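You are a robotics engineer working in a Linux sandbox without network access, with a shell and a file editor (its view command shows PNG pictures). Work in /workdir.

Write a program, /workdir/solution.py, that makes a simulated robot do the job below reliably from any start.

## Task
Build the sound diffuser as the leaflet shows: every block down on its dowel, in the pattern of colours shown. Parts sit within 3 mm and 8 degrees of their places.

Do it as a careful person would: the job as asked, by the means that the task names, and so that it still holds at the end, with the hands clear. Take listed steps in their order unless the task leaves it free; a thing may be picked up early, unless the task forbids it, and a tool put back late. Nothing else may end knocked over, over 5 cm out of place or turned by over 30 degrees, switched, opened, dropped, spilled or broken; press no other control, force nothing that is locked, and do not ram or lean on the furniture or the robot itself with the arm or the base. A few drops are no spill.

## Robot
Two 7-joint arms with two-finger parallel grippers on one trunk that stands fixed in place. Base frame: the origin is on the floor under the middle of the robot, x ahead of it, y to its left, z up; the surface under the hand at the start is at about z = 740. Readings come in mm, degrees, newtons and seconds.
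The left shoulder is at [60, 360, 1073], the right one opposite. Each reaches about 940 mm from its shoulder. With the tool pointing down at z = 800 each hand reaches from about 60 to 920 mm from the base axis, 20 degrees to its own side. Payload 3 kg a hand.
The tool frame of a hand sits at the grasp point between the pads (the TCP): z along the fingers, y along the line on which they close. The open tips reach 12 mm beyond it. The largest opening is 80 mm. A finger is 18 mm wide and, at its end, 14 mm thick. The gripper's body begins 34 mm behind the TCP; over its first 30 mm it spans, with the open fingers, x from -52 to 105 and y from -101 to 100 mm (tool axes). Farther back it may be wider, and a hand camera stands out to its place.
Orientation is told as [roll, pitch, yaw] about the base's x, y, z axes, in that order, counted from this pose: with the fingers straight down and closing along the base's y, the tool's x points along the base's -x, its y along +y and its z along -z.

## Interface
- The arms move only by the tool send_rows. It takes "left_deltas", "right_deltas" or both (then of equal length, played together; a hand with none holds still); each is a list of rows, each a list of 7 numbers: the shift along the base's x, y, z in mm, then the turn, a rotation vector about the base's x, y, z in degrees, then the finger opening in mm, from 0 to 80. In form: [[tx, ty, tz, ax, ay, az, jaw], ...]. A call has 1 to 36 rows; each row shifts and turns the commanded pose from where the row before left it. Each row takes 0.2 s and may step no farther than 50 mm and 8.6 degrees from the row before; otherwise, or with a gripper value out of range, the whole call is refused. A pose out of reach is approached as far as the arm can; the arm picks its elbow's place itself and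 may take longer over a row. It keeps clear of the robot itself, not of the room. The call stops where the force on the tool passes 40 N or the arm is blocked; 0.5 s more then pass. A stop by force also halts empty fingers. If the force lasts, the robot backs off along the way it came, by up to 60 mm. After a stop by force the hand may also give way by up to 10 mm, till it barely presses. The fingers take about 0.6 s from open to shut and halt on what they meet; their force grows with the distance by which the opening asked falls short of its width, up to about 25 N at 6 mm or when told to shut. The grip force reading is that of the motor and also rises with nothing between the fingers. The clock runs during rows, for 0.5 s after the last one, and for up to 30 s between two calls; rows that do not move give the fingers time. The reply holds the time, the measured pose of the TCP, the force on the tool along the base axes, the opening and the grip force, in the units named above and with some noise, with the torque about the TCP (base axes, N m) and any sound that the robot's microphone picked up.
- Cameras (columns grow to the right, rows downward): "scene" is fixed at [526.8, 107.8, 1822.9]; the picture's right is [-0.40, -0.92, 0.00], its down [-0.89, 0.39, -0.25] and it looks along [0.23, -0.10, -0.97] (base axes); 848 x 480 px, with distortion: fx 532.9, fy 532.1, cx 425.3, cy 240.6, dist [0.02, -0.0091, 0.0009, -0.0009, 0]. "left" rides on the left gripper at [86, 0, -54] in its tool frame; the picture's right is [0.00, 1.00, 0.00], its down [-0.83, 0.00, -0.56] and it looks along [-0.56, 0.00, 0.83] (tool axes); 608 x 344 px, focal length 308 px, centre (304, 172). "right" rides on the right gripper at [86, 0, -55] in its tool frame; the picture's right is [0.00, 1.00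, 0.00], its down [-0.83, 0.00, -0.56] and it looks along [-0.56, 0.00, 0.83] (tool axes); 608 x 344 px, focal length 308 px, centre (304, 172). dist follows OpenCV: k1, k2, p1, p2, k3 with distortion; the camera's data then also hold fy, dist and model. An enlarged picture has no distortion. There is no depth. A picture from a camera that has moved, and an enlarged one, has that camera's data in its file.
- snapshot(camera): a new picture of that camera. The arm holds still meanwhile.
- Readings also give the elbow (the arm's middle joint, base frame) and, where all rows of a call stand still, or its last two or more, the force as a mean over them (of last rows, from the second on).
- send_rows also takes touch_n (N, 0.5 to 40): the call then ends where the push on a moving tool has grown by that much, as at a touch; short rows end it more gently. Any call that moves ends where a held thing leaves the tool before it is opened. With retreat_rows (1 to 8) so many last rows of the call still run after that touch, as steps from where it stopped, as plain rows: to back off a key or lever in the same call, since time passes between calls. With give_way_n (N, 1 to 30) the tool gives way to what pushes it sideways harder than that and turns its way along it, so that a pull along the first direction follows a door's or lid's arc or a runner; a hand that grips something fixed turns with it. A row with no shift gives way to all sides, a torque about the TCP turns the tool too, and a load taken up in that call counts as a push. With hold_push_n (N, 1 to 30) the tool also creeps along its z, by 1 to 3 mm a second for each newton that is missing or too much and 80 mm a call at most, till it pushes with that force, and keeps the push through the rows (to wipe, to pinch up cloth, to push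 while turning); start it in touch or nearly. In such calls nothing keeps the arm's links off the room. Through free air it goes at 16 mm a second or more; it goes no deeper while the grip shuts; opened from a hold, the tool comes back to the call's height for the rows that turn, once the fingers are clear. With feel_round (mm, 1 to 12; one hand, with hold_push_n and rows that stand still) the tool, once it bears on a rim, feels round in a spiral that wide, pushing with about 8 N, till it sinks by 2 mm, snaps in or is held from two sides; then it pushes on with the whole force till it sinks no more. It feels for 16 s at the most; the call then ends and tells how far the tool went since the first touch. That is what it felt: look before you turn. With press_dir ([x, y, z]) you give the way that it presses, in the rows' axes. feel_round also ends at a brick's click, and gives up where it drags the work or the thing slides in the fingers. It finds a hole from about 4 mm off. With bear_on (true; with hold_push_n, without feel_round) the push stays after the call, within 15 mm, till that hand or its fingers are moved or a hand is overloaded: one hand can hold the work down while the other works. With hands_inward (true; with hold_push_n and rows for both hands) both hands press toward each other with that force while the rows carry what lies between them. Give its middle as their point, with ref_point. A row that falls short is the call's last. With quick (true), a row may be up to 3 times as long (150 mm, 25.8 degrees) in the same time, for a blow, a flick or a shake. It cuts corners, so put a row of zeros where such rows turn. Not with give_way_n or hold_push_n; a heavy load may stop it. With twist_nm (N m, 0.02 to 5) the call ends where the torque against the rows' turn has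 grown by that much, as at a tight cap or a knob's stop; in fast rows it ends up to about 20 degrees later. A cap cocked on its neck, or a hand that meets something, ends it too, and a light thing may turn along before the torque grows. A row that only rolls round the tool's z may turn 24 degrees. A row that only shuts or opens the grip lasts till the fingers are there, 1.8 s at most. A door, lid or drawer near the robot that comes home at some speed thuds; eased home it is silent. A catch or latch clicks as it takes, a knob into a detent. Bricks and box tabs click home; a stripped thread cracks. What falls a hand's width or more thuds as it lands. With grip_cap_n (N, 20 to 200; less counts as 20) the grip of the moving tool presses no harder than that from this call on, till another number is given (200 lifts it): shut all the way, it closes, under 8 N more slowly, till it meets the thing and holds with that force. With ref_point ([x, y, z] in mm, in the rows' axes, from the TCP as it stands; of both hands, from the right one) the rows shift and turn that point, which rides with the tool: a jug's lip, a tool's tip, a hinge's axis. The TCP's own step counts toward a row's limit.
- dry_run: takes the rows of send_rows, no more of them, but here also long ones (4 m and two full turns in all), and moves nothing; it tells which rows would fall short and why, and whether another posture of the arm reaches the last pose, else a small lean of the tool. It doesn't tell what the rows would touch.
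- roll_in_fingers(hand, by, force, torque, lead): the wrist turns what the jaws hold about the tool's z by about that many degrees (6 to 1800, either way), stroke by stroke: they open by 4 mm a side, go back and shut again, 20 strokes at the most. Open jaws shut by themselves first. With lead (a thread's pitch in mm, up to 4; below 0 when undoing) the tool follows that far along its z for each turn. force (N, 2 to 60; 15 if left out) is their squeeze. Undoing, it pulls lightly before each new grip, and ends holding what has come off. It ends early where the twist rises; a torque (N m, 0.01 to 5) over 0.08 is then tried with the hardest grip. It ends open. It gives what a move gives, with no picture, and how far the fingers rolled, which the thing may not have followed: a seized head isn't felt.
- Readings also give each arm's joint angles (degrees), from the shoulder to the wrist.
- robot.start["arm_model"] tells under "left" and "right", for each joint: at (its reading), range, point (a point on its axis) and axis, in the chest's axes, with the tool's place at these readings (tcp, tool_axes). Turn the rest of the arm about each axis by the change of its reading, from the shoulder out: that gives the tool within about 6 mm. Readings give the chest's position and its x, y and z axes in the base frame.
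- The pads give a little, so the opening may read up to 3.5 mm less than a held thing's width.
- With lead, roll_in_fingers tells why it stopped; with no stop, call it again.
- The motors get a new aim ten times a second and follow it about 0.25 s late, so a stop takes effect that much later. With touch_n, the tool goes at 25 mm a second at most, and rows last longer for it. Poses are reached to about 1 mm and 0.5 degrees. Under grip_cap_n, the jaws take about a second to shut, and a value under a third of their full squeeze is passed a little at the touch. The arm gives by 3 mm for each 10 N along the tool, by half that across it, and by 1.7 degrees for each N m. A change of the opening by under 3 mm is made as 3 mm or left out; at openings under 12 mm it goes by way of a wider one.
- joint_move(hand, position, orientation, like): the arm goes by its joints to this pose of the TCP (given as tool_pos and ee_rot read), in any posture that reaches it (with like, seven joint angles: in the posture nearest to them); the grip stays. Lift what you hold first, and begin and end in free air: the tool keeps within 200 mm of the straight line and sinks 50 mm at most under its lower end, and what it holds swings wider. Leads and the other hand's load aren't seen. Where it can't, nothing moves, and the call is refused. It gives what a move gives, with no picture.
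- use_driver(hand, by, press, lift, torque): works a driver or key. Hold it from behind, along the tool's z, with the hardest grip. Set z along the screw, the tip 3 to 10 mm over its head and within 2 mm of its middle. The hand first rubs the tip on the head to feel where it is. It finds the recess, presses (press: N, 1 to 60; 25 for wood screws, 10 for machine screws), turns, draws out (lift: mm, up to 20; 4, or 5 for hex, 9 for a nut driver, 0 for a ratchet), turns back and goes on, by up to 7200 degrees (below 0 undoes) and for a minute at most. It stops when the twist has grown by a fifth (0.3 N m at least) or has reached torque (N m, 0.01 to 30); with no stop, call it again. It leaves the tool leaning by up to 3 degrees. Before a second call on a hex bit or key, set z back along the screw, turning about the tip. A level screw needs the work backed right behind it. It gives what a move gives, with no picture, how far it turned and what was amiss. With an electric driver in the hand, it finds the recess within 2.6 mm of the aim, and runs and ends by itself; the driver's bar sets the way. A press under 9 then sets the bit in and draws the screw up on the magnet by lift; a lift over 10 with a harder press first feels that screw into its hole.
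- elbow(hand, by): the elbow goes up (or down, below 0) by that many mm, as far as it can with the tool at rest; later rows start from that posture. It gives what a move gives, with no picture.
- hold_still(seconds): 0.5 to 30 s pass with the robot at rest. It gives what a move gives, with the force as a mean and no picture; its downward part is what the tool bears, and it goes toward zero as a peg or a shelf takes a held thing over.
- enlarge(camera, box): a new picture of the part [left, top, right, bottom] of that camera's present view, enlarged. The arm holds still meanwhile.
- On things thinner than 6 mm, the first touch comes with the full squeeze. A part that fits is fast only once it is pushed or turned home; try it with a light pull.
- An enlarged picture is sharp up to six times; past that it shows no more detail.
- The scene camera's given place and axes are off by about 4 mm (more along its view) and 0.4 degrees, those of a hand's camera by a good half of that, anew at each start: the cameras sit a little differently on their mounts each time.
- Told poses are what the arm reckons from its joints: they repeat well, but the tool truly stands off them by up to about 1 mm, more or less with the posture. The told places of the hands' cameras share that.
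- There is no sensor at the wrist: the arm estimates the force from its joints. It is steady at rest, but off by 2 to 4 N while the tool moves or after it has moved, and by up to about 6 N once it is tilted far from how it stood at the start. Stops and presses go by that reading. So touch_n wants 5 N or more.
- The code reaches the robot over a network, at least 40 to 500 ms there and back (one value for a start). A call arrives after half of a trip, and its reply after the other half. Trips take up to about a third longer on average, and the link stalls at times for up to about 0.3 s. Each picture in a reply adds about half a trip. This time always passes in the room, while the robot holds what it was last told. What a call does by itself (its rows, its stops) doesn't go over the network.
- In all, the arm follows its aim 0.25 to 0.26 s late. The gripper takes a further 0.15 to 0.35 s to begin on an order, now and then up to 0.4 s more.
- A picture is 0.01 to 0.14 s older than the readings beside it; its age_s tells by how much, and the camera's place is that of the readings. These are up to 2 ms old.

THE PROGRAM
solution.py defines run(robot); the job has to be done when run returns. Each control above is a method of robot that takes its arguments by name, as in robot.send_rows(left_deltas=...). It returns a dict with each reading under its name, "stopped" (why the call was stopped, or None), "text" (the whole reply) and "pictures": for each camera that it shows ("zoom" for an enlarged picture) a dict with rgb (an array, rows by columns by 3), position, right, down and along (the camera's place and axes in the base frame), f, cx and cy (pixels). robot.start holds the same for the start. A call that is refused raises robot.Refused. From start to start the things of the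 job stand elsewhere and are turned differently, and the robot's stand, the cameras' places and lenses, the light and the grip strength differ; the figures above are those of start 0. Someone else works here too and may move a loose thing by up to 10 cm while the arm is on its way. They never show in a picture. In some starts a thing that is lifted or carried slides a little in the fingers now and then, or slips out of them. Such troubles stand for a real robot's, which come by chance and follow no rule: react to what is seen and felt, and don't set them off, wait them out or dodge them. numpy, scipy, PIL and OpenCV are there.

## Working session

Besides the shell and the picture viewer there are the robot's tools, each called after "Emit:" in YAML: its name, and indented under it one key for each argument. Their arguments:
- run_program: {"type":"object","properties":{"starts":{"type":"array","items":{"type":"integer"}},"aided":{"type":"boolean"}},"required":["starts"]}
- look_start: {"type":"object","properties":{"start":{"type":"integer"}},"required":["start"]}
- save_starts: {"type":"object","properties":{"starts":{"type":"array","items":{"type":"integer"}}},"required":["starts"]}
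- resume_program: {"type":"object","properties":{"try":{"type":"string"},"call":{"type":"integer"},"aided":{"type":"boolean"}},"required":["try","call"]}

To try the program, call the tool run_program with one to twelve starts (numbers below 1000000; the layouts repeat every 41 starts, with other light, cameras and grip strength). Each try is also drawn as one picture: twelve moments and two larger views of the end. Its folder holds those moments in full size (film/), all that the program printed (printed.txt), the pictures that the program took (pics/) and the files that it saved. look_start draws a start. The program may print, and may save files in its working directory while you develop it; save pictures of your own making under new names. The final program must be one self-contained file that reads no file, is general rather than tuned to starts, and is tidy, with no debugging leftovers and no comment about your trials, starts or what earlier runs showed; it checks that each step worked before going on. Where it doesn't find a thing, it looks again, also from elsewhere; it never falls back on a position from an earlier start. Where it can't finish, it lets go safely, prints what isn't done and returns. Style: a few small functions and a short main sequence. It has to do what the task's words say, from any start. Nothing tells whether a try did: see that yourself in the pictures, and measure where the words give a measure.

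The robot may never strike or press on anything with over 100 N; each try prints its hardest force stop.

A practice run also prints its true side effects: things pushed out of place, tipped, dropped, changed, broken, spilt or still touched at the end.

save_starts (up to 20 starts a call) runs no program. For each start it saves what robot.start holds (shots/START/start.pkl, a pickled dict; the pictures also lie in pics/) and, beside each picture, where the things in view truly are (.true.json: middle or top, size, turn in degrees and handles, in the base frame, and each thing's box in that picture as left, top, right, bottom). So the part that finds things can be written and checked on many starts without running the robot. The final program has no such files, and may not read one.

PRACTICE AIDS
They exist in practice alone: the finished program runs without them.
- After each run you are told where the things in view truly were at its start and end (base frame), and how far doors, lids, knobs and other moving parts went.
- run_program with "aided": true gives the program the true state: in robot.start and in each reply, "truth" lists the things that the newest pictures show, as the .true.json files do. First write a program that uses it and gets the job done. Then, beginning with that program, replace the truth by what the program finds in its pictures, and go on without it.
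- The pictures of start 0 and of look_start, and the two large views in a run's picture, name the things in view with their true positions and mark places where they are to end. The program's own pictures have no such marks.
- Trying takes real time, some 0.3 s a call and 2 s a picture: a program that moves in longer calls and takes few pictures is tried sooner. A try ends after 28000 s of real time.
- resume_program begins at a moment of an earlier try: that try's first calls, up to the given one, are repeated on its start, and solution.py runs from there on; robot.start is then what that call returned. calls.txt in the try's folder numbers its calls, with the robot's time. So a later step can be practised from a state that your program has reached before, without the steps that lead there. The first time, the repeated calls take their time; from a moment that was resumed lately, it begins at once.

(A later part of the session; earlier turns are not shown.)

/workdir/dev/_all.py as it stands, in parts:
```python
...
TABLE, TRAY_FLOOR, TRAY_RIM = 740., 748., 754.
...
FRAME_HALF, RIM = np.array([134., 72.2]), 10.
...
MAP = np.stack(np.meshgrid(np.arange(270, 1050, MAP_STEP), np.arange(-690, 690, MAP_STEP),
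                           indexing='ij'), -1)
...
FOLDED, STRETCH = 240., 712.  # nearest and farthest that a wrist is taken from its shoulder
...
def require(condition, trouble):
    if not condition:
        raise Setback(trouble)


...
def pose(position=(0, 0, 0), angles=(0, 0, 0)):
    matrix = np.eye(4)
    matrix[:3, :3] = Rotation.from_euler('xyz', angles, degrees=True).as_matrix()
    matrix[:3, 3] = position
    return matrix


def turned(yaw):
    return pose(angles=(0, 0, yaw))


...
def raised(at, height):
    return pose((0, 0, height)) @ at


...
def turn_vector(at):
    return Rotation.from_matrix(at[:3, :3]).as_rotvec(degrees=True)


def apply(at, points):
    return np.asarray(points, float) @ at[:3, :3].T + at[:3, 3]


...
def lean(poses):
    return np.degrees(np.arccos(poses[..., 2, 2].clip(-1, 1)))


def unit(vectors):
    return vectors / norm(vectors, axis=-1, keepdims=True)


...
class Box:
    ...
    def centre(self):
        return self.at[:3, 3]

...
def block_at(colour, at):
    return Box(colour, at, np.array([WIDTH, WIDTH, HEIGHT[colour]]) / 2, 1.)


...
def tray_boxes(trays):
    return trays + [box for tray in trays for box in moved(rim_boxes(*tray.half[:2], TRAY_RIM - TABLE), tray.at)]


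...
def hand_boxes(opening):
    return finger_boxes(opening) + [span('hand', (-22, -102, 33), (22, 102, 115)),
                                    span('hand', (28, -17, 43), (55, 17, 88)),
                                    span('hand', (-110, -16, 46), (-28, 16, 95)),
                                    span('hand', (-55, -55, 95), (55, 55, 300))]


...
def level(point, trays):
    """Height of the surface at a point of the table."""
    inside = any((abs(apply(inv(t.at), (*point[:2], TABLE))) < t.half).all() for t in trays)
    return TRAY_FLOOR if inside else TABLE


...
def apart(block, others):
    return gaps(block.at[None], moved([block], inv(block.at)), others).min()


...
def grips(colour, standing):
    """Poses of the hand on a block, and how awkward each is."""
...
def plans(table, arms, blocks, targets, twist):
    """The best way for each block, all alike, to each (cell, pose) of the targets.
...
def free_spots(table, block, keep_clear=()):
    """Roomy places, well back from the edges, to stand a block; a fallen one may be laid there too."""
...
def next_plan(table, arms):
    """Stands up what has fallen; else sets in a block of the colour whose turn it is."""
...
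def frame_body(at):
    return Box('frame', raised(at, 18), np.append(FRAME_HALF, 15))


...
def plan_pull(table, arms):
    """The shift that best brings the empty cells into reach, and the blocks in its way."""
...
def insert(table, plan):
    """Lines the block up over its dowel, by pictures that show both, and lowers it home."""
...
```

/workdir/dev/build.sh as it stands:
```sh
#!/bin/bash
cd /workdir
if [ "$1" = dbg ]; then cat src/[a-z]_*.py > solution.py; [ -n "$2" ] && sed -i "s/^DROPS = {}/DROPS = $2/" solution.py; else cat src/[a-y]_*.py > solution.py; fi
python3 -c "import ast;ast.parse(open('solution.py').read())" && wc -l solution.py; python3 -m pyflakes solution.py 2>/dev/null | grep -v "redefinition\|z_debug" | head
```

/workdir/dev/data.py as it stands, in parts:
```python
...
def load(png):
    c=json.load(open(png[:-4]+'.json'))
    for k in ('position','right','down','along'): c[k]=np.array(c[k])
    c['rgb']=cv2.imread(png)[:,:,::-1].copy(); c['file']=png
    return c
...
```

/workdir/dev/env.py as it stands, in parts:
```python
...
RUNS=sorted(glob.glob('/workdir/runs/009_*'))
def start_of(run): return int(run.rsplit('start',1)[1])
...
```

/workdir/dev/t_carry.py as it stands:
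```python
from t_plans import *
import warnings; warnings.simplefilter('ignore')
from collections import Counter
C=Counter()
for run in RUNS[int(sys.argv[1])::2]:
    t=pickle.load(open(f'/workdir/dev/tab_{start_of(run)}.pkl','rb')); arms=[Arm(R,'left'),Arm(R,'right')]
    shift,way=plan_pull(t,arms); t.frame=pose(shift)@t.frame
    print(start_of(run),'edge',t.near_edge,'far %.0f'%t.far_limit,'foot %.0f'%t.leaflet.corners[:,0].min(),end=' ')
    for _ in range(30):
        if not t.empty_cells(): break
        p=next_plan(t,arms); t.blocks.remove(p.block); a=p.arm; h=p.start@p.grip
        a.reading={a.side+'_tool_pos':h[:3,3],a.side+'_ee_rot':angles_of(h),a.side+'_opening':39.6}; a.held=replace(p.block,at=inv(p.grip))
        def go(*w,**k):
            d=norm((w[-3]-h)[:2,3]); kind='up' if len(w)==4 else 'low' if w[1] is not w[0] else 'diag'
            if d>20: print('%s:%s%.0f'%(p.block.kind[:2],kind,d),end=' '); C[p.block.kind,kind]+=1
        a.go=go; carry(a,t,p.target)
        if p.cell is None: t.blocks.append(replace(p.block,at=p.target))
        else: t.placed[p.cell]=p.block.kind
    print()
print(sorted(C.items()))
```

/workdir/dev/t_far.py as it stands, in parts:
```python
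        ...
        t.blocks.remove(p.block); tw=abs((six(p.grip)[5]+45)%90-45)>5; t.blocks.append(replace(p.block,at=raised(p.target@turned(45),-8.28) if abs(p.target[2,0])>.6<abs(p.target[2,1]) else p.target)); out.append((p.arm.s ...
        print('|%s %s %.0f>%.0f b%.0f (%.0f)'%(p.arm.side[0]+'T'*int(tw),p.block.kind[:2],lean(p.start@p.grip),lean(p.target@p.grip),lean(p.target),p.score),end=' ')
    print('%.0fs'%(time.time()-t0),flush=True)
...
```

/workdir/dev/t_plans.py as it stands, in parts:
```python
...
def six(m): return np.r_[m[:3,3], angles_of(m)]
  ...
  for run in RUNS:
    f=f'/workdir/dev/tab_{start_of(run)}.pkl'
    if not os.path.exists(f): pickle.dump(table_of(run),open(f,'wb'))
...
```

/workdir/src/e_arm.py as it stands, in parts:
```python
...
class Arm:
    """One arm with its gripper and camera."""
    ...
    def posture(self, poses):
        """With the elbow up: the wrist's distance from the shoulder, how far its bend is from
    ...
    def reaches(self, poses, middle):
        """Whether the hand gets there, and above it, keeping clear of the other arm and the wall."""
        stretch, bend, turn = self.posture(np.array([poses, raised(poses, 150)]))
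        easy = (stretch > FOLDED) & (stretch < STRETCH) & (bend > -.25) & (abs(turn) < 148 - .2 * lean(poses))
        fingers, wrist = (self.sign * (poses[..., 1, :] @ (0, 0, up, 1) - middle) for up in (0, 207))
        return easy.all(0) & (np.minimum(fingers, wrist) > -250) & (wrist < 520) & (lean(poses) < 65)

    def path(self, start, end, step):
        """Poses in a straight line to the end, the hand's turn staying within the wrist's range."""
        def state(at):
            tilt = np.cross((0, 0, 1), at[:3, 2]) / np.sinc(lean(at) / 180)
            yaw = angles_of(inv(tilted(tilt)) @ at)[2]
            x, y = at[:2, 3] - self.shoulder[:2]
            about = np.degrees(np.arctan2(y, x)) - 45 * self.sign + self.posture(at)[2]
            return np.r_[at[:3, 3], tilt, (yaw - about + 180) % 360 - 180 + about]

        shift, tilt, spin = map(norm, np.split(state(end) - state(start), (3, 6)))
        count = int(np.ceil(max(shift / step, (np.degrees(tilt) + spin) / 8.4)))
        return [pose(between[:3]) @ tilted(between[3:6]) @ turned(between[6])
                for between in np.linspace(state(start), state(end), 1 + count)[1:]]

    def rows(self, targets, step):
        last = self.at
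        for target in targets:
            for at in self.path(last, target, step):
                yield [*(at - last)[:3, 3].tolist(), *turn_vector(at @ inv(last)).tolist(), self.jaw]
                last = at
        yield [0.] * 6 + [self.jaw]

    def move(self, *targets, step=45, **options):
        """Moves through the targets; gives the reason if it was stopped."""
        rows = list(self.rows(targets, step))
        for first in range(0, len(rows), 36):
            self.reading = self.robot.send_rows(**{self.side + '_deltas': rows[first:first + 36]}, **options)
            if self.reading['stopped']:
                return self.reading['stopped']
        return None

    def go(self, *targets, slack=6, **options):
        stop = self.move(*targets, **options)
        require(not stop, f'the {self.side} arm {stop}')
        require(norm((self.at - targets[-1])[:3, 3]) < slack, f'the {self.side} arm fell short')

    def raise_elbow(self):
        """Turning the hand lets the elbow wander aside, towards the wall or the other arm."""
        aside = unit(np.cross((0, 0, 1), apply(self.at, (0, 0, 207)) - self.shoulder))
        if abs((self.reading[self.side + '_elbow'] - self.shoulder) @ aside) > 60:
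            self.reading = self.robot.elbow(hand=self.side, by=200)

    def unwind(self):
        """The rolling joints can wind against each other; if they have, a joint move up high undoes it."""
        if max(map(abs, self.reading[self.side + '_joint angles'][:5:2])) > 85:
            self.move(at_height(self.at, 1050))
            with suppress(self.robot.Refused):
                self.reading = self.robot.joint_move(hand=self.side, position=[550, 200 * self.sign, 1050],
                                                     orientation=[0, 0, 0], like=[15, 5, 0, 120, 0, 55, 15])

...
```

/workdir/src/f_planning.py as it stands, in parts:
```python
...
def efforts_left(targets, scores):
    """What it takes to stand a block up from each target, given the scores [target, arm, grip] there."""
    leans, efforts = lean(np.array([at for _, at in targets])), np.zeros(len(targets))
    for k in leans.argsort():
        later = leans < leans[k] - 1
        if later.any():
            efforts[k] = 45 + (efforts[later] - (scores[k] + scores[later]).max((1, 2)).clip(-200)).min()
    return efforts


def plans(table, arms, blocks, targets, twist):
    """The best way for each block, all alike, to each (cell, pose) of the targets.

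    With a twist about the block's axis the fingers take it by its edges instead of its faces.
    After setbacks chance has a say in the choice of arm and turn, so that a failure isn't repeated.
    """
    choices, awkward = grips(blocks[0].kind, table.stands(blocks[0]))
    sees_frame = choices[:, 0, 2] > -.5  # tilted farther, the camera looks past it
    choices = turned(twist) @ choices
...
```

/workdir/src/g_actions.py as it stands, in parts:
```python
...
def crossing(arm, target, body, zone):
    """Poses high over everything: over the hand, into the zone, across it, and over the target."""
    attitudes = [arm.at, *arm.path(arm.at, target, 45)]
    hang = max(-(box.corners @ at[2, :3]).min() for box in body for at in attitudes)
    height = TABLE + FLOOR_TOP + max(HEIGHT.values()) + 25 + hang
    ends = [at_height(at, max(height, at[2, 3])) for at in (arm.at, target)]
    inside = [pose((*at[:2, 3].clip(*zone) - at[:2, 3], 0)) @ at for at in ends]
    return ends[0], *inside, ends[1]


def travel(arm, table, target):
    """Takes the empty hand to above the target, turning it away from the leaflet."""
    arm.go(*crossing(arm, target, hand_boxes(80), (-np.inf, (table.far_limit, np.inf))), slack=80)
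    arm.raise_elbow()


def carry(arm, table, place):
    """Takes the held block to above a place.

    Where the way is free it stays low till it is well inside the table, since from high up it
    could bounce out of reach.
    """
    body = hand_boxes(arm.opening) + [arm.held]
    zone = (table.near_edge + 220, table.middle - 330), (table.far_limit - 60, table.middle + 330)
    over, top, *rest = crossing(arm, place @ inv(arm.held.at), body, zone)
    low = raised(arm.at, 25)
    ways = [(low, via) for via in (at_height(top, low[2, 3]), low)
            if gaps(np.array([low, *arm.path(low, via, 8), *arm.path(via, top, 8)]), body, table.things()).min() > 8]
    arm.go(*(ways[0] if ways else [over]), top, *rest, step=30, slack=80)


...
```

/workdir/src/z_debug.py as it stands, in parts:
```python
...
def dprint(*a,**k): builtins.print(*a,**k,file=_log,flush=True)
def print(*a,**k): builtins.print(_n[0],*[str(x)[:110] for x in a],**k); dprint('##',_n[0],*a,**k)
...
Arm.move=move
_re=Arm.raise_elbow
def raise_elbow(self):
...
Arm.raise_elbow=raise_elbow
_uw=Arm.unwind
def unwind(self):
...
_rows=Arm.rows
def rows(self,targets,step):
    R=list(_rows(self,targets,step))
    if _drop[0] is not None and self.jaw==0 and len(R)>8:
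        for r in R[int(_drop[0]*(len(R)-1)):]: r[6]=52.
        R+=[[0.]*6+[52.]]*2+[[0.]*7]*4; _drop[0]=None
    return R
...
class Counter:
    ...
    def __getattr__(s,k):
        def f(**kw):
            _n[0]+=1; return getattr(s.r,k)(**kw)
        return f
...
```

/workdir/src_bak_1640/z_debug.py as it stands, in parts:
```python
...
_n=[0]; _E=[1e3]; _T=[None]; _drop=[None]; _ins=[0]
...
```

```bash
cd /workdir; python3 - <<'E'
p='src/e_arm.py'; s=open(p).read()
old=s[s.index("        fingers, wrist = (self.sign"):s.index("    def path(")]
new='''        fingers, wrist = (self.sign * (poses[..., 1, :] @ (0, 0, up, 1) - middle) for up in (0, 207))
        ahead, aside = np.moveaxis(poses[..., :2, :] @ (0, 0, 207, 1) - self.shoulder[:2], -1, 0)
        clear = (np.minimum(fingers, wrist) > -250) & (wrist < 520) & (self.sign * aside > -1.6 * ahead)
        return easy.all(0) & clear & (lean(poses) < 65)

'''
s=s.replace(old,new)
old=s[s.index("    def rows("):s.index("    def move(")]
new='''    def way(self, targets, step):
        poses = [self.at]
        for target in targets:
            poses += self.path(poses[-1], target, step)
        return poses

    def rows(self, targets, step):
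        poses = self.way(targets, step)
        for last, at in zip(poses, poses[1:] + poses[-1:]):
            yield [*(at - last)[:3, 3].tolist(), *turn_vector(at @ inv(last)).tolist(), self.jaw]

'''
s=s.replace(old,new)
old=s[s.index("    def raise_elbow("):s.index("    def unwind(")]
new='''    def elbow_is_aside(self):
        aside = unit(np.cross((0, 0, 1), apply(self.at, (0, 0, 207)) - self.shoulder))
        return abs((self.reading[self.side + '_elbow'] - self.shoulder) @ aside) > 60

    def cross(self, *targets, step=45):
        """A long move through free air.

        Turning the hand or dodging the other arm takes the elbow aside, where it could meet the
        wall; till it is up again the move goes in short stages.
        """
        way = self.way(targets, step)
        while way:
            stage = 4 if self.elbow_is_aside() else len(way)
            self.go(*way[:stage], step=step + 1, slack=80)
            way = way[stage:]
            if self.elbow_is_aside():
                self.reading = self.robot.elbow(hand=self.side, by=200)

'''
s=s.replace(old,new)
open(p,'w').write(s)
p='src/g_actions.py'; s=open(p).read()
s=s.replace('''    return ends[0], *inside, ends[1]
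''','''    inside = [at if arm.posture(at)[0] < STRETCH else end for at, end in zip(inside, ends)]
    return ends[0], *inside, ends[1]
''')
s=s.replace('''    arm.go(*crossing(arm, target, hand_boxes(80), (-np.inf, (table.far_limit, np.inf))), slack=80)
    arm.raise_elbow()
''','''    arm.cross(*crossing(arm, target, hand_boxes(80), (-np.inf, (table.far_limit, np.inf))))
''')
s=s.replace("    arm.go(*(ways[0] if ways else [over]), top, *rest, step=30, slack=80)","    arm.cross(*(ways[0] if ways else [over]), top, *rest, step=30)")
open(p,'w').write(s)
p='src/z_debug.py'; s=open(p).read()
old=s[s.index("_re=Arm.raise_elbow"):s.index("_uw=Arm.unwind")]
s=s.replace(old,'')
s=s.replace("            _n[0]+=1; return getattr(s.r,k)(**kw)","""            _n[0]+=1; r=getattr(s.r,k)(**kw)
            if k=='elbow': h=kw['hand']; dprint('ELBOW',_n[0],h,r[h+'_elbow'],r[h+'_joint angles'],r[h+'_opening'])
            return r""")
open(p,'w').write(s)
E
sed -n 30,112p src/e_arm.py
```

```text
            dip = np.arccos((stretch / 786 + 60.6 / stretch).clip(-1, 1)) + .21 - np.arcsin(wrist[..., 2:] / stretch)
            bend = (up * (ahead * np.sin(dip) + (0, 0, 1) * np.cos(dip))).sum(-1)
            forearm = ahead * np.cos(dip) - (0, 0, 1) * np.sin(dip)
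            forearm += ahead * (.3 - bend[..., None]).clip(0)
        x, y = np.moveaxis(np.einsum('...i,...ij->...j', outward, poses[..., :3, :2]), -1, 0)
        turn = (np.degrees(np.arctan2(-y, x)) + 45 * self.sign + 180) % 360 - 180
        return stretch[..., 0], bend - .6 * abs(np.cross(ahead, up)[..., 2]), turn

    def reaches(self, poses, middle):
        """Whether the hand gets there, and above it, keeping clear of the other arm and the wall."""
        stretch, bend, turn = self.posture(np.array([poses, raised(poses, 150)]))
        easy = (stretch > FOLDED) & (stretch < STRETCH) & (bend > -.25) & (abs(turn) < 148 - .2 * lean(poses))
        fingers, wrist = (self.sign * (poses[..., 1, :] @ (0, 0, up, 1) - middle) for up in (0, 207))
        ahead, aside = np.moveaxis(poses[..., :2, :] @ (0, 0, 207, 1) - self.shoulder[:2], -1, 0)
        clear = (np.minimum(fingers, wrist) > -250) & (wrist < 520) & (self.sign * aside > -1.6 * ahead)
        return easy.all(0) & clear & (lean(poses) < 65)

    def path(self, start, end, step):
        """Poses in a straight line to the end, the hand's turn staying within the wrist's range."""
        def state(at):
            tilt = np.cross((0, 0, 1), at[:3, 2]) / np.sinc(lean(at) / 180)
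            yaw = angles_of(inv(tilted(tilt)) @ at)[2]
            x, y = at[:2, 3] - self.shoulder[:2]
            about = np.degrees(np.arctan2(y, x)) - 45 * self.sign + self.posture(at)[2]
            return np.r_[at[:3, 3], tilt, (yaw - about + 180) % 360 - 180 + about]

        shift, tilt, spin = map(norm, np.split(state(end) - state(start), (3, 6)))
        count = int(np.ceil(max(shift / step, (np.degrees(tilt) + spin) / 8.4)))
        return [pose(between[:3]) @ tilted(between[3:6]) @ turned(between[6])
                for between in np.linspace(state(start), state(end), 1 + count)[1:]]

    def way(self, targets, step):
        poses = [self.at]
        for target in targets:
            poses += self.path(poses[-1], target, step)
        return poses

    def rows(self, targets, step):
        poses = self.way(targets, step)
        for last, at in zip(poses, poses[1:] + poses[-1:]):
            yield [*(at - last)[:3, 3].tolist(), *turn_vector(at @ inv(last)).tolist(), self.jaw]

    def move(self, *targets, step=45, **options):
        """Moves through the targets; gives the reason if it was stopped."""
        rows = list(self.rows(targets, step))
        for first in range(0, len(rows), 36):
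            self.reading = self.robot.send_rows(**{self.side + '_deltas': rows[first:first + 36]}, **options)
            if self.reading['stopped']:
                return self.reading['stopped']
        return None

    def go(self, *targets, slack=6, **options):
        stop = self.move(*targets, **options)
        require(not stop, f'the {self.side} arm {stop}')
        require(norm((self.at - targets[-1])[:3, 3]) < slack, f'the {self.side} arm fell short')

    def elbow_is_aside(self):
        aside = unit(np.cross((0, 0, 1), apply(self.at, (0, 0, 207)) - self.shoulder))
        return abs((self.reading[self.side + '_elbow'] - self.shoulder) @ aside) > 60

    def cross(self, *targets, step=45):
        """A long move through free air.

        Turning the hand or dodging the other arm takes the elbow aside, where it could meet the
        wall; till it is up again the move goes in short stages.
        """
        way = self.way(targets, step)
        while way:
            stage = 4 if self.elbow_is_aside() else len(way)
            self.go(*way[:stage], step=step + 1, slack=80)
            way = way[stage:]
            if self.elbow_is_aside():
                self.reading = self.robot.elbow(hand=self.side, by=200)

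    def unwind(self):
        """The rolling joints can wind against each other; if they have, a joint move up high undoes it."""
        if max(map(abs, self.reading[self.side + '_joint angles'][:5:2])) > 85:
            self.move(at_height(self.at, 1050))
            with suppress(self.robot.Refused):
                self.reading = self.robot.joint_move(hand=self.side, position=[550, 200 * self.sign, 1050],
                                                     orientation=[0, 0, 0], like=[15, 5, 0, 120, 0, 55, 15])

    def set_jaw(self, opening):
```

```bash
cd /workdir; python3 - <<'E'
p='src/e_arm.py'; s=open(p).read()
old=s[s.index("    def way("):s.index("    def unwind(")]
new='''    def rows(self, poses):
        return [[*(at - last)[:3, 3].tolist(), *turn_vector(at @ inv(last)).tolist(), self.jaw]
                for last, at in zip(poses, poses[1:])]

    def elbow_is_aside(self):
        """Turning the hand or dodging the other arm takes it aside, where it could meet the wall."""
        aside = unit(np.cross((0, 0, 1), apply(self.at, (0, 0, 207)) - self.shoulder))
        return abs((self.reading[self.side + '_elbow'] - self.shoulder) @ aside) > 60

    def move(self, *targets, step=45, mind_elbow=False, **options):
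        """Moves through the targets, in short stages while the elbow needs raising; tells why if it stops."""
        poses = [self.at]
        for target in targets:
            poses += self.path(poses[-1], target, step)
        poses.append(poses[-1])
        while len(poses) > 1:
            stage = poses[:5 if mind_elbow and self.elbow_is_aside() else 37]
            self.reading = self.robot.send_rows(**{self.side + '_deltas': self.rows(stage)}, **options)
            if self.reading['stopped'] or norm((self.at - stage[-1])[:3, 3]) > 80:
                return self.reading['stopped'] or 'fell short'
            if mind_elbow and self.elbow_is_aside():
                self.reading = self.robot.elbow(hand=self.side, by=200)
            poses = poses[len(stage) - 1:]
        return None

    def go(self, *targets, slack=6, **options):
        stop = self.move(*targets, **options)
        require(not stop, f'the {self.side} arm {stop}')
        require(norm((self.at - targets[-1])[:3, 3]) < slack, f'the {self.side} arm fell short')

    def cross(self, *targets, step=45):
        """A long move through free air."""
        self.go(*targets, step=step, slack=80, mind_elbow=True)

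'''
s=s.replace(old,new)
open(p,'w').write(s)
p='src/z_debug.py'; s=open(p).read()
s=s.replace('''def rows(self,targets,step):
    R=list(_rows(self,targets,step))''','''def rows(self,poses):
    R=_rows(self,poses)''')
s=s.replace("R+=[[0.]*6+[52.]]*2+[[0.]*7]*4; _drop[0]=None","R=R[:30]+[[0.]*6+[52.]]*2+[[0.]*7]*4; _drop[0]=None")
open(p,'w').write(s)
E
sed -i 's/a.go=go/a.cross=go/' dev/t_carry.py; dev/build.sh dbg; cd dev;  (python3 t_right.py 0 2 > /tmp/r0.txt 2>&1 &  python3 t_right.py 1 2 > /tmp/r1.txt 2>&1; wait); cat /tmp/r0.txt /tmp/r1.txt | awk '{n=gsub(/\|/,"|"); if(n>3||/room|reach|Error/) print; c[n]++} END{for(k in c) print k,c[k]}' | cut -c1-200; timeout 300 python3 t_plans.py 2>&1 | grep -v "mid" | cut -c1-230
```

```text
1563 solution.py
112 or [714 422] 90 |l bl 0>0 b0 (18) |l br 0>0 b0 (19) |l or 0>0 b90 (-23) |l or 30>60 b0 (7) 23s
115 cr [359 251] 180 |l cr 18>18 b180 (-229) |l cr 12>12 b180 (-229) |l cr 12>12 b180 (-228) |l cr 12>12 b180 (-229) |l cr 12>12 b180 (-228) |l cr 12>12 b180 (-229) |l cr 12>12 b180 (-228) |l cr 12>12
82 cr [ 567 -275] 180 |l cr 6>6 b180 (-164) |l cr 54>36 b90 (-131) |l cr 0>0 b90 (-32) |l cr 36>54 b0 (0) 14s
1 15
2 23
3 7
4 2
8 1
Lcr(11) Lcr(10) Lcr(9) Lcr(9) Rcr(8) Ror(14) Ror/12x6(10) Lor(8) Lor(8) Rorx-11(4) Lbl(14) Rbl(13) Rbl/-24x11(2) Lbr*/-12(16) Lbl/-12(11) Lbr(15) Lbr/-12(12) Rbr/-12(11) Rbr/-12(11) 6s
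Rcr(10) Lcr(10) Lcr(5) Lcrx-11(7) Lcr(5) Ror(13) Ror(12) Ror(11) Lor/-12(10) Lbr*(19) Lor(14) Lbl(14) Rbl(14) Lbl(13) Rbl/12x6(6) Lbr(14) Rbr(13) Lbr/-12(12) Rbr/-12(11) 6s
Rcr(10) Rcr(10) Lcr(10) Lcr(9) Lcr(9) Ror(13) Rorx-6(12) Ror(10) Lor(8) Lbr*(18) Lbr*/12(14) Lor/-24(9) Lbl(14) Rbl(14) Lbl/-12(11) Rbl/12(10) Lbr(14) Lbr(13) Rbr/12(11) Rbr/-12(11) 6s
Lcr(10) Lcr(10) Rcr(9) Lcr(9) Lcrx6(6) Lor(14) Ror(14) Ror(14) Lorx-6(12) Rbr*/24(14) Ror(7) Rbl(14) Lbl(14) Rbl/12(11) Lbl/-24x-11(-1) Lbr(14) Rbr(13) Rbr/-12(11) Lbr/12(11) 4s
Lcr(9) Lcrx-6(8) Lcr(8) Lcrx-11(7) Rcr(5) Lor(15) Ror(14) Lorx-6(13) Ror(13) Rorx6(12) Lbl(14) Lbl(14) Rbl(14) Rbl(12) Lbr(14) Lbr(14) Rbr/-12(12) Rbr/-12(11) 5s
Rcr(11) Lcr(9) Rcr/12(8) Lcr/12(8) Rcr(4) Ror(14) Lor(14) Lorx-6(12) Ror/12(11) Ror(6) Rbl(14) Rbl(14) Lbl(14) Lblx-6(11) Rbr(14) Rbr(14) Lbr(14) Lbr(13) 4s
Lcr(11) Lcr(10) Lcr(9) Lcr(9) Rcr(5) Lor(14) Lor(14) Ror(14) Rorx-11(10) Rorx-6(5) Lbl(14) Rbl(14) Lbl/-12(11) Rblx-6(9) Lbr(14) Rbr(13) Lbr/-12(12) Rbr/-12(11) 5s
Rcr(11) Rcr(10) Rcr(10) Lcr(10) Lcr(9) Ror(14) Ror(14) Ror(13) Lor(7) Lorx6(7) Rbl(14) Lbl(13) Lbl(13) Rbr*/12x-6(9) Rbl/-12(10) Rbr(14) Rbr(13) Lbr/-24(9) Lbr/24(8) 4s
Lcr(11) Lcr(10) Rcr(10) Lcr(9) Rcrx-6(9) Ror(14) Lor(13) Lor(14) Rorx6(11) Ror(12) Lbl(14) Rbl(14) Lbl(13) Rbl/-12x-11(7) Rbr(14) Lbr/-12(12) Lbr/-12(12) Rbr/-12(11) 5s
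Lcr(9) Rcr(9) Rcr/12(8) Lcr(8) Lcr(10) Lor(14) Ror(14) Ror(14) Ror(14) Lorx-6(5) Lbl(14) Rbl(14) Lblx-11(4) Rbl/-12(4) Rbr(13) Lbr(13) Lbr/-12(12) Rbr/12(11) 5s
Lcr(10) Rcr(10) Lcr(10) Rcr(8) Lcrx-11(4) Ror(14) Lor(14) Ror(14) Rorx-6(5) Lbl*(18) Lor/12x11(1) Rbl(14) Rbl(14) Rbl/-12(10) Lblx-6(5) Lbr(14) Rbr/-12(12) Rbr/12(11) Lbr/-12x-6(8) 6s
Lcr(11) Lcr(10) Lcr(10) Lcr(9) Rcrx-6(8) Ror(14) Ror(14) Lorx-6(13) Lor(8) Ror(6) Lbl(14) Rbl(14) Lblx-6(12) Rbl/-24x11(-1) Lbr(14) Rbr(13) Lbr/-12(12) Rbr/-12(11) 4s
```

```bash
cd /workdir/dev; cat > t_flip.py <<'E'
from t_plans import *
import warnings; warnings.simplefilter('ignore')
rng=np.random.default_rng(int(sys.argv[2]))
for run in RUNS[int(sys.argv[1])::2]:
  for trial in range(2):
    t=pickle.load(open(f'/workdir/dev/tab_{start_of(run)}.pkl','rb')); arms=[Arm(R,'left'),Arm(R,'right')]; t0=time.time()
    shift,way=plan_pull(t,arms)
    P=np.insert(MAP,2,TABLE,2).reshape(-1,3)
    def foot(at,m): return (abs(apply(inv(at),P))[:,:2]<FRAME_HALF+m).all(1).reshape(MAP.shape[:2])
    rims=np.zeros(MAP.shape[:2],bool)
    for tr in t.trays: rims|=(abs(apply(inv(tr.at),P))[:,:2]<tr.half[:2]+36).all(1).reshape(MAP.shape[:2])
    if shift.any(): t.ground=(t.ground|(foot(t.frame,50)&~rims))&~foot(pose(shift)@t.frame,40)
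    t.frame=pose(shift)@t.frame; t.blocks=[b for b in t.blocks if b not in way]
    colour='cream'; b=[b for b in t.blocks if b.kind==colour][trial]; t.blocks.remove(b)
    for _ in range(1000):
        u=rng.uniform()**.5; p=b.centre*u+(1-u)*t.frame[:3,3]+rng.normal(0,45,3)
        n=block_at(colour,pose((*p[:2],level(p,t.trays)+b.half[2]),(0,180,rng.uniform(0,360))))
        if apart(n,t.blocks+[frame_body(t.frame),t.leaflet])>2 and apart(n,tray_boxes(t.trays))>-.1: break
    t.blocks.append(n); print(start_of(run),colour[:2],n.centre[:2].round().astype(int),'%.0f'%lean(n.at),end=' ')
    for _ in range(8):
        if all(map(t.stands,t.blocks)): break
        try: p=next_plan(t,arms)
        except Setback as e:
            print(e,end=''); break
        t.blocks.remove(p.block); tw=abs((six(p.grip)[5]+45)%90-45)>5; t.blocks.append(replace(p.block,at=raised(p.target@turned(45),-8.28) if abs(p.target[2,0])>.6<abs(p.target[2,1]) else p.target))
        print('|%s %s %.0f>%.0f b%.0f (%.0f)'%(p.arm.side[0]+'T'*int(tw),p.block.kind[:2],lean(p.start@p.grip),lean(p.target@p.grip),lean(p.target),p.score),end=' ')
    print('%.0fs'%(time.time()-t0),flush=True)
E
(python3 t_flip.py 0 2 > /tmp/r0.txt 2>&1 &  python3 t_flip.py 1 2 > /tmp/r1.txt 2>&1; wait); cat /tmp/r0.txt /tmp/r1.txt | cut -c1-200
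```

```text
101 cr [536 310] 180 |l cr 0>0 b180 (-79) |l cr 30>60 b90 (-49) |l cr 36>54 b0 (-3) 14s
101 cr [636 425] 180 |l cr 0>0 b180 (-81) |l cr 30>60 b90 (-52) |l cr 60>30 b0 (-1) 12s
108 cr [611 120] 180 |l cr 0>0 b180 (-85) |r cr 30>60 b90 (-50) |r cr 60>30 b0 (-1) 13s
108 cr [ 652 -323] 180 |r cr 0>0 b180 (-77) |r cr 30>60 b90 (-50) |r cr 60>30 b0 (-1) 16s
112 cr [648 320] 180 |l cr 30>30 b180 (-97) |l cr 54>36 b90 (-50) |l cr 60>30 b0 (-4) 15s
112 cr [499 461] 180 |l cr 30>60 b90 (-55) |l cr 60>30 b0 (-3) 8s
118 cr [455 312] 180 |r cr 6>6 b180 (-83) |r cr 54>36 b90 (-53) |r cr 60>30 b0 (-2) 10s
118 cr [547  -2] 180 |l cr 0>0 b180 (-81) |r cr 54>36 b90 (-53) |r cr 60>30 b0 (-4) 12s
85 cr [551 364] 180 |l cr 0>0 b180 (-83) |r cr 54>36 b90 (-53) |r cr 60>30 b0 (-7) 12s
85 cr [ 695 -174] 180 |l cr 36>54 b90 (-52) |l cr 36>54 b0 (-2) 9s
91 cr [651 222] 180 |l cr 0>0 b180 (-82) |l cr 30>60 b90 (-50) |r cr 60>30 b0 (0) 15s
91 cr [ 443 -248] 180 |r cr 54>36 b90 (-51) |l cr 36>54 b0 (-2) 9s
106 cr [633 418] 180 |l cr 30>60 b90 (-57) |l cr 36>54 b0 (-5) 9s
106 cr [ 662 -208] 180 |r cr 0>0 b180 (-79) |r cr 54>36 b90 (-52) |l cr 60>30 b0 (0) 16s
110 cr [553 284] 180 |l cr 6>6 b180 (-77) |l cr 30>60 b90 (-49) |l cr 36>54 b0 (-2) 15s
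110 cr [ 800 -330] 180 |r br 12>12 b0 (16) |r cr 12>12 b180 (-88) |l cr 0>0 b180 (-76) |l cr 54>36 b90 (-49) |l cr 60>30 b0 (-1) 25s
115 cr [468 205] 180 |l cr 6>6 b180 (-231) |l cr 0>0 b180 (-229) |l cr 12>12 b180 (-228) |l cr 12>12 b180 (-229) |l cr 12>12 b180 (-228) |l cr 12>12 b180 (-229) |l cr 12>12 b180 (-228) |l cr 12>12 b18
115 cr [ 421 -259] 180 |r cr 54>36 b90 (-50) |r cr 60>30 b0 (-1) 9s
82 cr [ 661 -388] 180 |r cr 0>0 b180 (-161) |l cr 54>36 b90 (-133) |l cr 0>0 b90 (-32) |l cr 36>54 b0 (0) 17s
82 cr [501 199] 180 |l cr 0>0 b180 (-86) |l cr 60>30 b90 (-58) |l cr 60>30 b0 (-7) 13s
89 cr [ 499 -134] 180 |r cr 30>60 b90 (-50) |r cr 36>54 b0 (-4) 7s
89 cr [535 188] 180 |l cr 30>60 b90 (-55) |l cr 36>54 b0 (-7) 7s
94 cr [657 397] 180 |l cr 6>6 b180 (-80) |l cr 54>36 b90 (-50) |l cr 60>30 b0 (0) 11s
94 cr [554 237] 180 |l cr 54>36 b90 (-55) |l cr 60>30 b0 (-2) 8s
```

```bash
cd /workdir/dev; cat > /tmp/t3.py <<'E'
import sys; sys.path.insert(0,'/workdir/dev')
from t_plans import *
import t_plans, env
import warnings; warnings.simplefilter('ignore')
t=pickle.load(open('/workdir/dev/tab_115.pkl','rb')); arms=[Arm(R,'left'),Arm(R,'right')]
shift,way=plan_pull(t,arms)
P=np.insert(MAP,2,TABLE,2).reshape(-1,3)
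def foot(at,m): return (abs(apply(inv(at),P))[:,:2]<FRAME_HALF+m).all(1).reshape(MAP.shape[:2])
t.ground=(t.ground|foot(t.frame,50))&~foot(pose(shift)@t.frame,40); t.frame=pose(shift)@t.frame
b=[b for b in t.blocks if b.kind=='cream'][0]; t.blocks.remove(b)
n=block_at('cream',pose((468,205,755),(0,180,20))); t.blocks.append(n)
orig=env.efforts_left
def ef(targets,scores):
    for k in range(0,len(targets),7):
        print(targets[k][1][:2,3],'stand',scores[k].max(1).round(),'lying',scores[k+1:k+5].max((0,2)).round(),'flip',scores[k+6].max(1).round(), 'flip->any lying',max((scores[k+6]+scores[j]).max() for j in range(len(targets)) if j%7 in(1,2,3,4)).round())
    g,_=grips('cream',False); tl=np.degrees(np.arctan2(g[:,0,2],g[:,2,2])).round(); print(np.unique(tl))
    for a in (0,1):
        print(a,'flip tilts',np.unique(tl[(scores[6::7,a]>-60).any(0)])); print(a,'lying tilts',np.unique(tl[np.any([(scores[j::7,a]>-60).any(0) for j in (1,2,3,4)],0)]))
    return orig(targets,scores)
env.efforts_left=ef
L=list(plans(t,arms,[n],free_spots(t,n),0))
E
python3 /tmp/t3.py
```

```text
[396. 150.] stand [7. 9.] lying [7. 8.] flip [7. 9.] flip->any lying -3.0
[417. 360.] stand [    8. -4081.] lying [    6. -4081.] flip [    8. -4081.] flip->any lying -174.0
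[774.  45.] stand [8. 6.] lying [8. 7.] flip [8. 6.] flip->any lying -14.0
[ 396. -186.] stand [8. 7.] lying [8. 7.] flip [8. 7.] flip->any lying 2.0
[ 774. -165.] stand [-4085.     9.] lying [-4084.     8.] flip [-4085.     9.] flip->any lying -4083.0
[543. 171.] stand [    8. -4080.] lying [    8. -4080.] flip [    8. -4080.] flip->any lying -85.0
[ 585. -249.] stand [8. 9.] lying [7. 8.] flip [8. 9.] flip->any lying -4082.0
[963. 171.] stand [-4087. -4133.] lying [-4087. -4128.] flip [-4087. -4133.] flip->any lying -4085.0
[-180. -174. -168. -162. -156. -150. -144. -138. -132. -126. -120. -114. -108. -102.  -96.  -90.  -84.  -78.  -72.  -66.  -60.  -54.  -48.  -42.  -36.  -30.  -24.  -18.  -12.   -6.    0.    6.   12.
   18.   24.   30.   36.   42.   48.   54.   60.   66.   72.   78.   84.   90.   96.  102.  108.  114.  120.  126.  132.  138.  144.  150.  156.  162.  168.  174.]
0 flip tilts [-180. -174. -168. -162. -156. -150. -144. -138. -132. -126.  150.  156.  162.  168.  174.]
0 lying tilts [-126. -120. -114. -108. -102.  -96.  -90.  -84.  -78.  -72.  -66.  -60.  -54.  -48.  -42.  -36.  -30.   60.   66.   72.   78.   84.   90.   96.  102.  108.  114.  120.  126.  132.  138.  144.  150.]
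1 flip tilts [-180. -174. -168. -162. -156. -150. -144. -138. -132. -126.  150.  156.  162.  168.  174.]
1 lying tilts [-126. -120. -114. -108. -102.  -96.  -90.  -84.  -78.  -72.  -66.  -60.  -54.  -48.  -42.  -36.  -30.   54.   60.   66.   72.   78.   84.   90.   96.  102.  108.  114.  120.  126.  132.  138.]
```

```bash
cd /workdir/dev; sed -i 's/    return orig(targets,scores)/    r=orig(targets,scores); print(r.reshape(-1,7).round()); [print(a,"stand tilts",np.unique(tl[(scores[0::7,a]>-60).any(0)])) for a in (0,1)]; return r/' /tmp/t3.py; cat >> /tmp/t3.py <<'E'
for p in sorted(L,key=lambda p:-p.score)[:5]: print(p.arm.side,'%.0f'%p.score,six(p.target).round(),'%.0f>%.0f'%(lean(p.start@p.grip),lean(p.target@p.grip)),p.in_the_way and (p.in_the_way.kind,p.in_the_way.centre.round()))
rims=np.zeros(MAP.shape[:2],bool)
for tr in t.trays: rims|=(abs(apply(inv(tr.at),P))[:,:2]<tr.half[:2]+36).all(1).reshape(MAP.shape[:2])
t0=pickle.load(open('/workdir/dev/tab_115.pkl','rb')); t.ground=(t0.ground|(foot(t0.frame,50)&~rims))&~foot(t.frame,40)
t.blocks=[x for x in t0.blocks]; b=[b for b in t.blocks if b.kind=='cream'][0]; t.blocks.remove(b); t.blocks.append(n); print(way)
L=list(plans(t,arms,[n],free_spots(t,n),0))
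for p in sorted(L,key=lambda p:-p.score)[:5]: print(p.arm.side,'%.0f'%p.score,six(p.target).round(),'%.0f>%.0f'%(lean(p.start@p.grip),lean(p.target@p.grip)),p.in_the_way and (p.in_the_way.kind,p.in_the_way.centre.round()))
E
python3 /tmp/t3.py | grep -v "flip tilts\|lying tilts\|^\[-180\|^   18"
```

```text
[396. 150.] stand [7. 9.] lying [7. 8.] flip [7. 9.] flip->any lying -3.0
[417. 360.] stand [    8. -4081.] lying [    6. -4081.] flip [    8. -4081.] flip->any lying -174.0
[774.  45.] stand [8. 6.] lying [8. 7.] flip [8. 6.] flip->any lying -14.0
[ 396. -186.] stand [8. 7.] lying [8. 7.] flip [8. 7.] flip->any lying 2.0
[ 774. -165.] stand [-4085.     9.] lying [-4084.     8.] flip [-4085.     9.] flip->any lying -4083.0
[543. 171.] stand [    8. -4080.] lying [    8. -4080.] flip [    8. -4080.] flip->any lying -85.0
[ 585. -249.] stand [8. 9.] lying [7. 8.] flip [8. 9.] flip->any lying -4082.0
[963. 171.] stand [-4087. -4133.] lying [-4087. -4128.] flip [-4087. -4133.] flip->any lying -4085.0
[[  0.  44.  45.  45. 245. 245. 245.]
 [  0.  48. 245. 245. 245. 245. 245.]
 [  0.  52. 245. 245. 245. 245. 245.]
 [  0. 245. 123. 245.  45. 245. 245.]
 [  0. 245. 245. 245. 245. 245. 245.]
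 [  0. 245. 245. 179. 245. 245. 245.]
 [  0. 245. 245. 245. 245. 245. 245.]
 [  0. 245. 245. 245. 245. 245. 245.]]
0 stand tilts [-30. -24. -18. -12.  -6.   0.   6.  12.  18.  24.  30.  36.  42.  48.  54.]
1 stand tilts [-30. -24. -18. -12.  -6.   0.   6.  12.  18.  24.  30.  36.  42.  48.  54.]
left -231 [543. 171. 763. 180.   0. 180.] 0>0 None
left -231 [417. 360. 755. 180.   0. 180.] 12>12 None
left -231 [ 774.   45.  755. -180.    0.   90.] 0>0 None
left -232 [ 396. -186.  755.  180.    0.    0.] 0>0 None
left -232 [396. 150. 755. 180.   0. 180.] 18>18 None
[]
[396. 150.] stand [7. 9.] lying [7. 8.] flip [7. 9.] flip->any lying -3.0
[417. 360.] stand [    8. -4081.] lying [    6. -4081.] flip [    8. -4081.] flip->any lying -174.0
[774.  45.] stand [8. 6.] lying [8. 7.] flip [8. 6.] flip->any lying -14.0
[ 396. -186.] stand [8. 7.] lying [8. 7.] flip [8. 7.] flip->any lying 2.0
[ 774. -165.] stand [-4085.     9.] lying [-4084.     8.] flip [-4085.     9.] flip->any lying -4083.0
[543. 171.] stand [    8. -4080.] lying [    8. -4080.] flip [    8. -4080.] flip->any lying -85.0
[ 585. -249.] stand [8. 9.] lying [7. 8.] flip [8. 9.] flip->any lying -4082.0
[963. 171.] stand [-4087. -4133.] lying [-4087. -4128.] flip [-4087. -4133.] flip->any lying -4085.0
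[[  0.  44.  45.  45. 245. 245. 245.]
 [  0.  48. 245. 245. 245. 245. 245.]
 [  0.  52. 245. 245. 245. 245. 245.]
 [  0. 245. 123. 245.  45. 245. 245.]
 [  0. 245. 245. 245. 245. 245. 245.]
 [  0. 245. 245. 179. 245. 245. 245.]
 [  0. 245. 245. 245. 245. 245. 245.]
 [  0. 245. 245. 245. 245. 245. 245.]]
0 stand tilts [-30. -24. -18. -12.  -6.   0.   6.  12.  18.  24.  30.  36.  42.  48.  54.]
1 stand tilts [-30. -24. -18. -12.  -6.   0.   6.  12.  18.  24.  30.  36.  42.  48.  54.]
left -231 [543. 171. 763. 180.   0. 180.] 0>0 None
left -231 [417. 360. 755. 180.   0. 180.] 12>12 None
left -231 [ 774.   45.  755. -180.    0.   90.] 0>0 None
left -232 [ 396. -186.  755.  180.    0.    0.] 0>0 None
left -232 [396. 150. 755. 180.   0. 180.] 18>18 None
```

```bash
cd /workdir; python3 - <<'E'
p='src/f_planning.py'; s=open(p).read()
old=s[s.index("    leans, efforts = lean("):s.index("def plans(")]
new='''    moves = np.array([45 - (score + scores).max((1, 2)) for score in scores])
    efforts = np.array([300. * (lean(at) > 1) for _, at in targets])
    for _ in range(4):
        efforts = np.minimum(efforts, (moves + efforts).min(1))
    return efforts


'''
open(p,'w').write(s.replace(old,new))
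E
cd dev; (python3 t_flip.py 0 2 > /tmp/r0.txt 2>&1 &  python3 t_flip.py 1 2 > /tmp/r1.txt 2>&1; wait); cat /tmp/r0.txt /tmp/r1.txt | awk '{n=gsub(/\|/,"|"); if(n>3||/room|reach|Error/) print; c[n]++} END{for(k in c) print k,c[k]}' | cut -c1-200; (python3 t_right.py 0 3 > /tmp/r0.txt 2>&1 &  python3 t_right.py 1 3 > /tmp/r1.txt 2>&1; wait); cat /tmp/r0.txt /tmp/r1.txt | awk '{n=gsub(/\|/,"|"); if(n>3||/room|reach|Error/) print; c[n]++} END{for(k in c) print k,c[k]}' | cut -c1-200
```

```text
110 cr [ 800 -330] 180 |r br 12>12 b0 (16) |r cr 12>12 b180 (-88) |l cr 0>0 b180 (-76) |l cr 54>36 b90 (-49) |l cr 60>30 b0 (-1) 17s
115 cr [468 205] 180 |l cr 0>0 b180 (-104) |l cr 30>60 b90 (-72) |r cr 0>0 b90 (-30) |r cr 60>30 b0 (1) 16s
82 cr [ 661 -388] 180 |r cr 0>0 b180 (-109) |l cr 54>36 b90 (-81) |l cr 0>0 b90 (-32) |l cr 36>54 b0 (0) 15s
2 8
3 13
4 2
5 1
115 cr [467 166] 180 |l cr 6>6 b180 (-102) |l cr 30>60 b90 (-72) |r cr 0>0 b90 (-30) |r cr 60>30 b0 (1) 13s
1 11
2 31
3 5
4 1
```

```bash
cd /workdir; dev/build.sh dbg; rm -rf src_bak_2345/src; cp -r src src_bak_0130
```

```text
1562 solution.py
```

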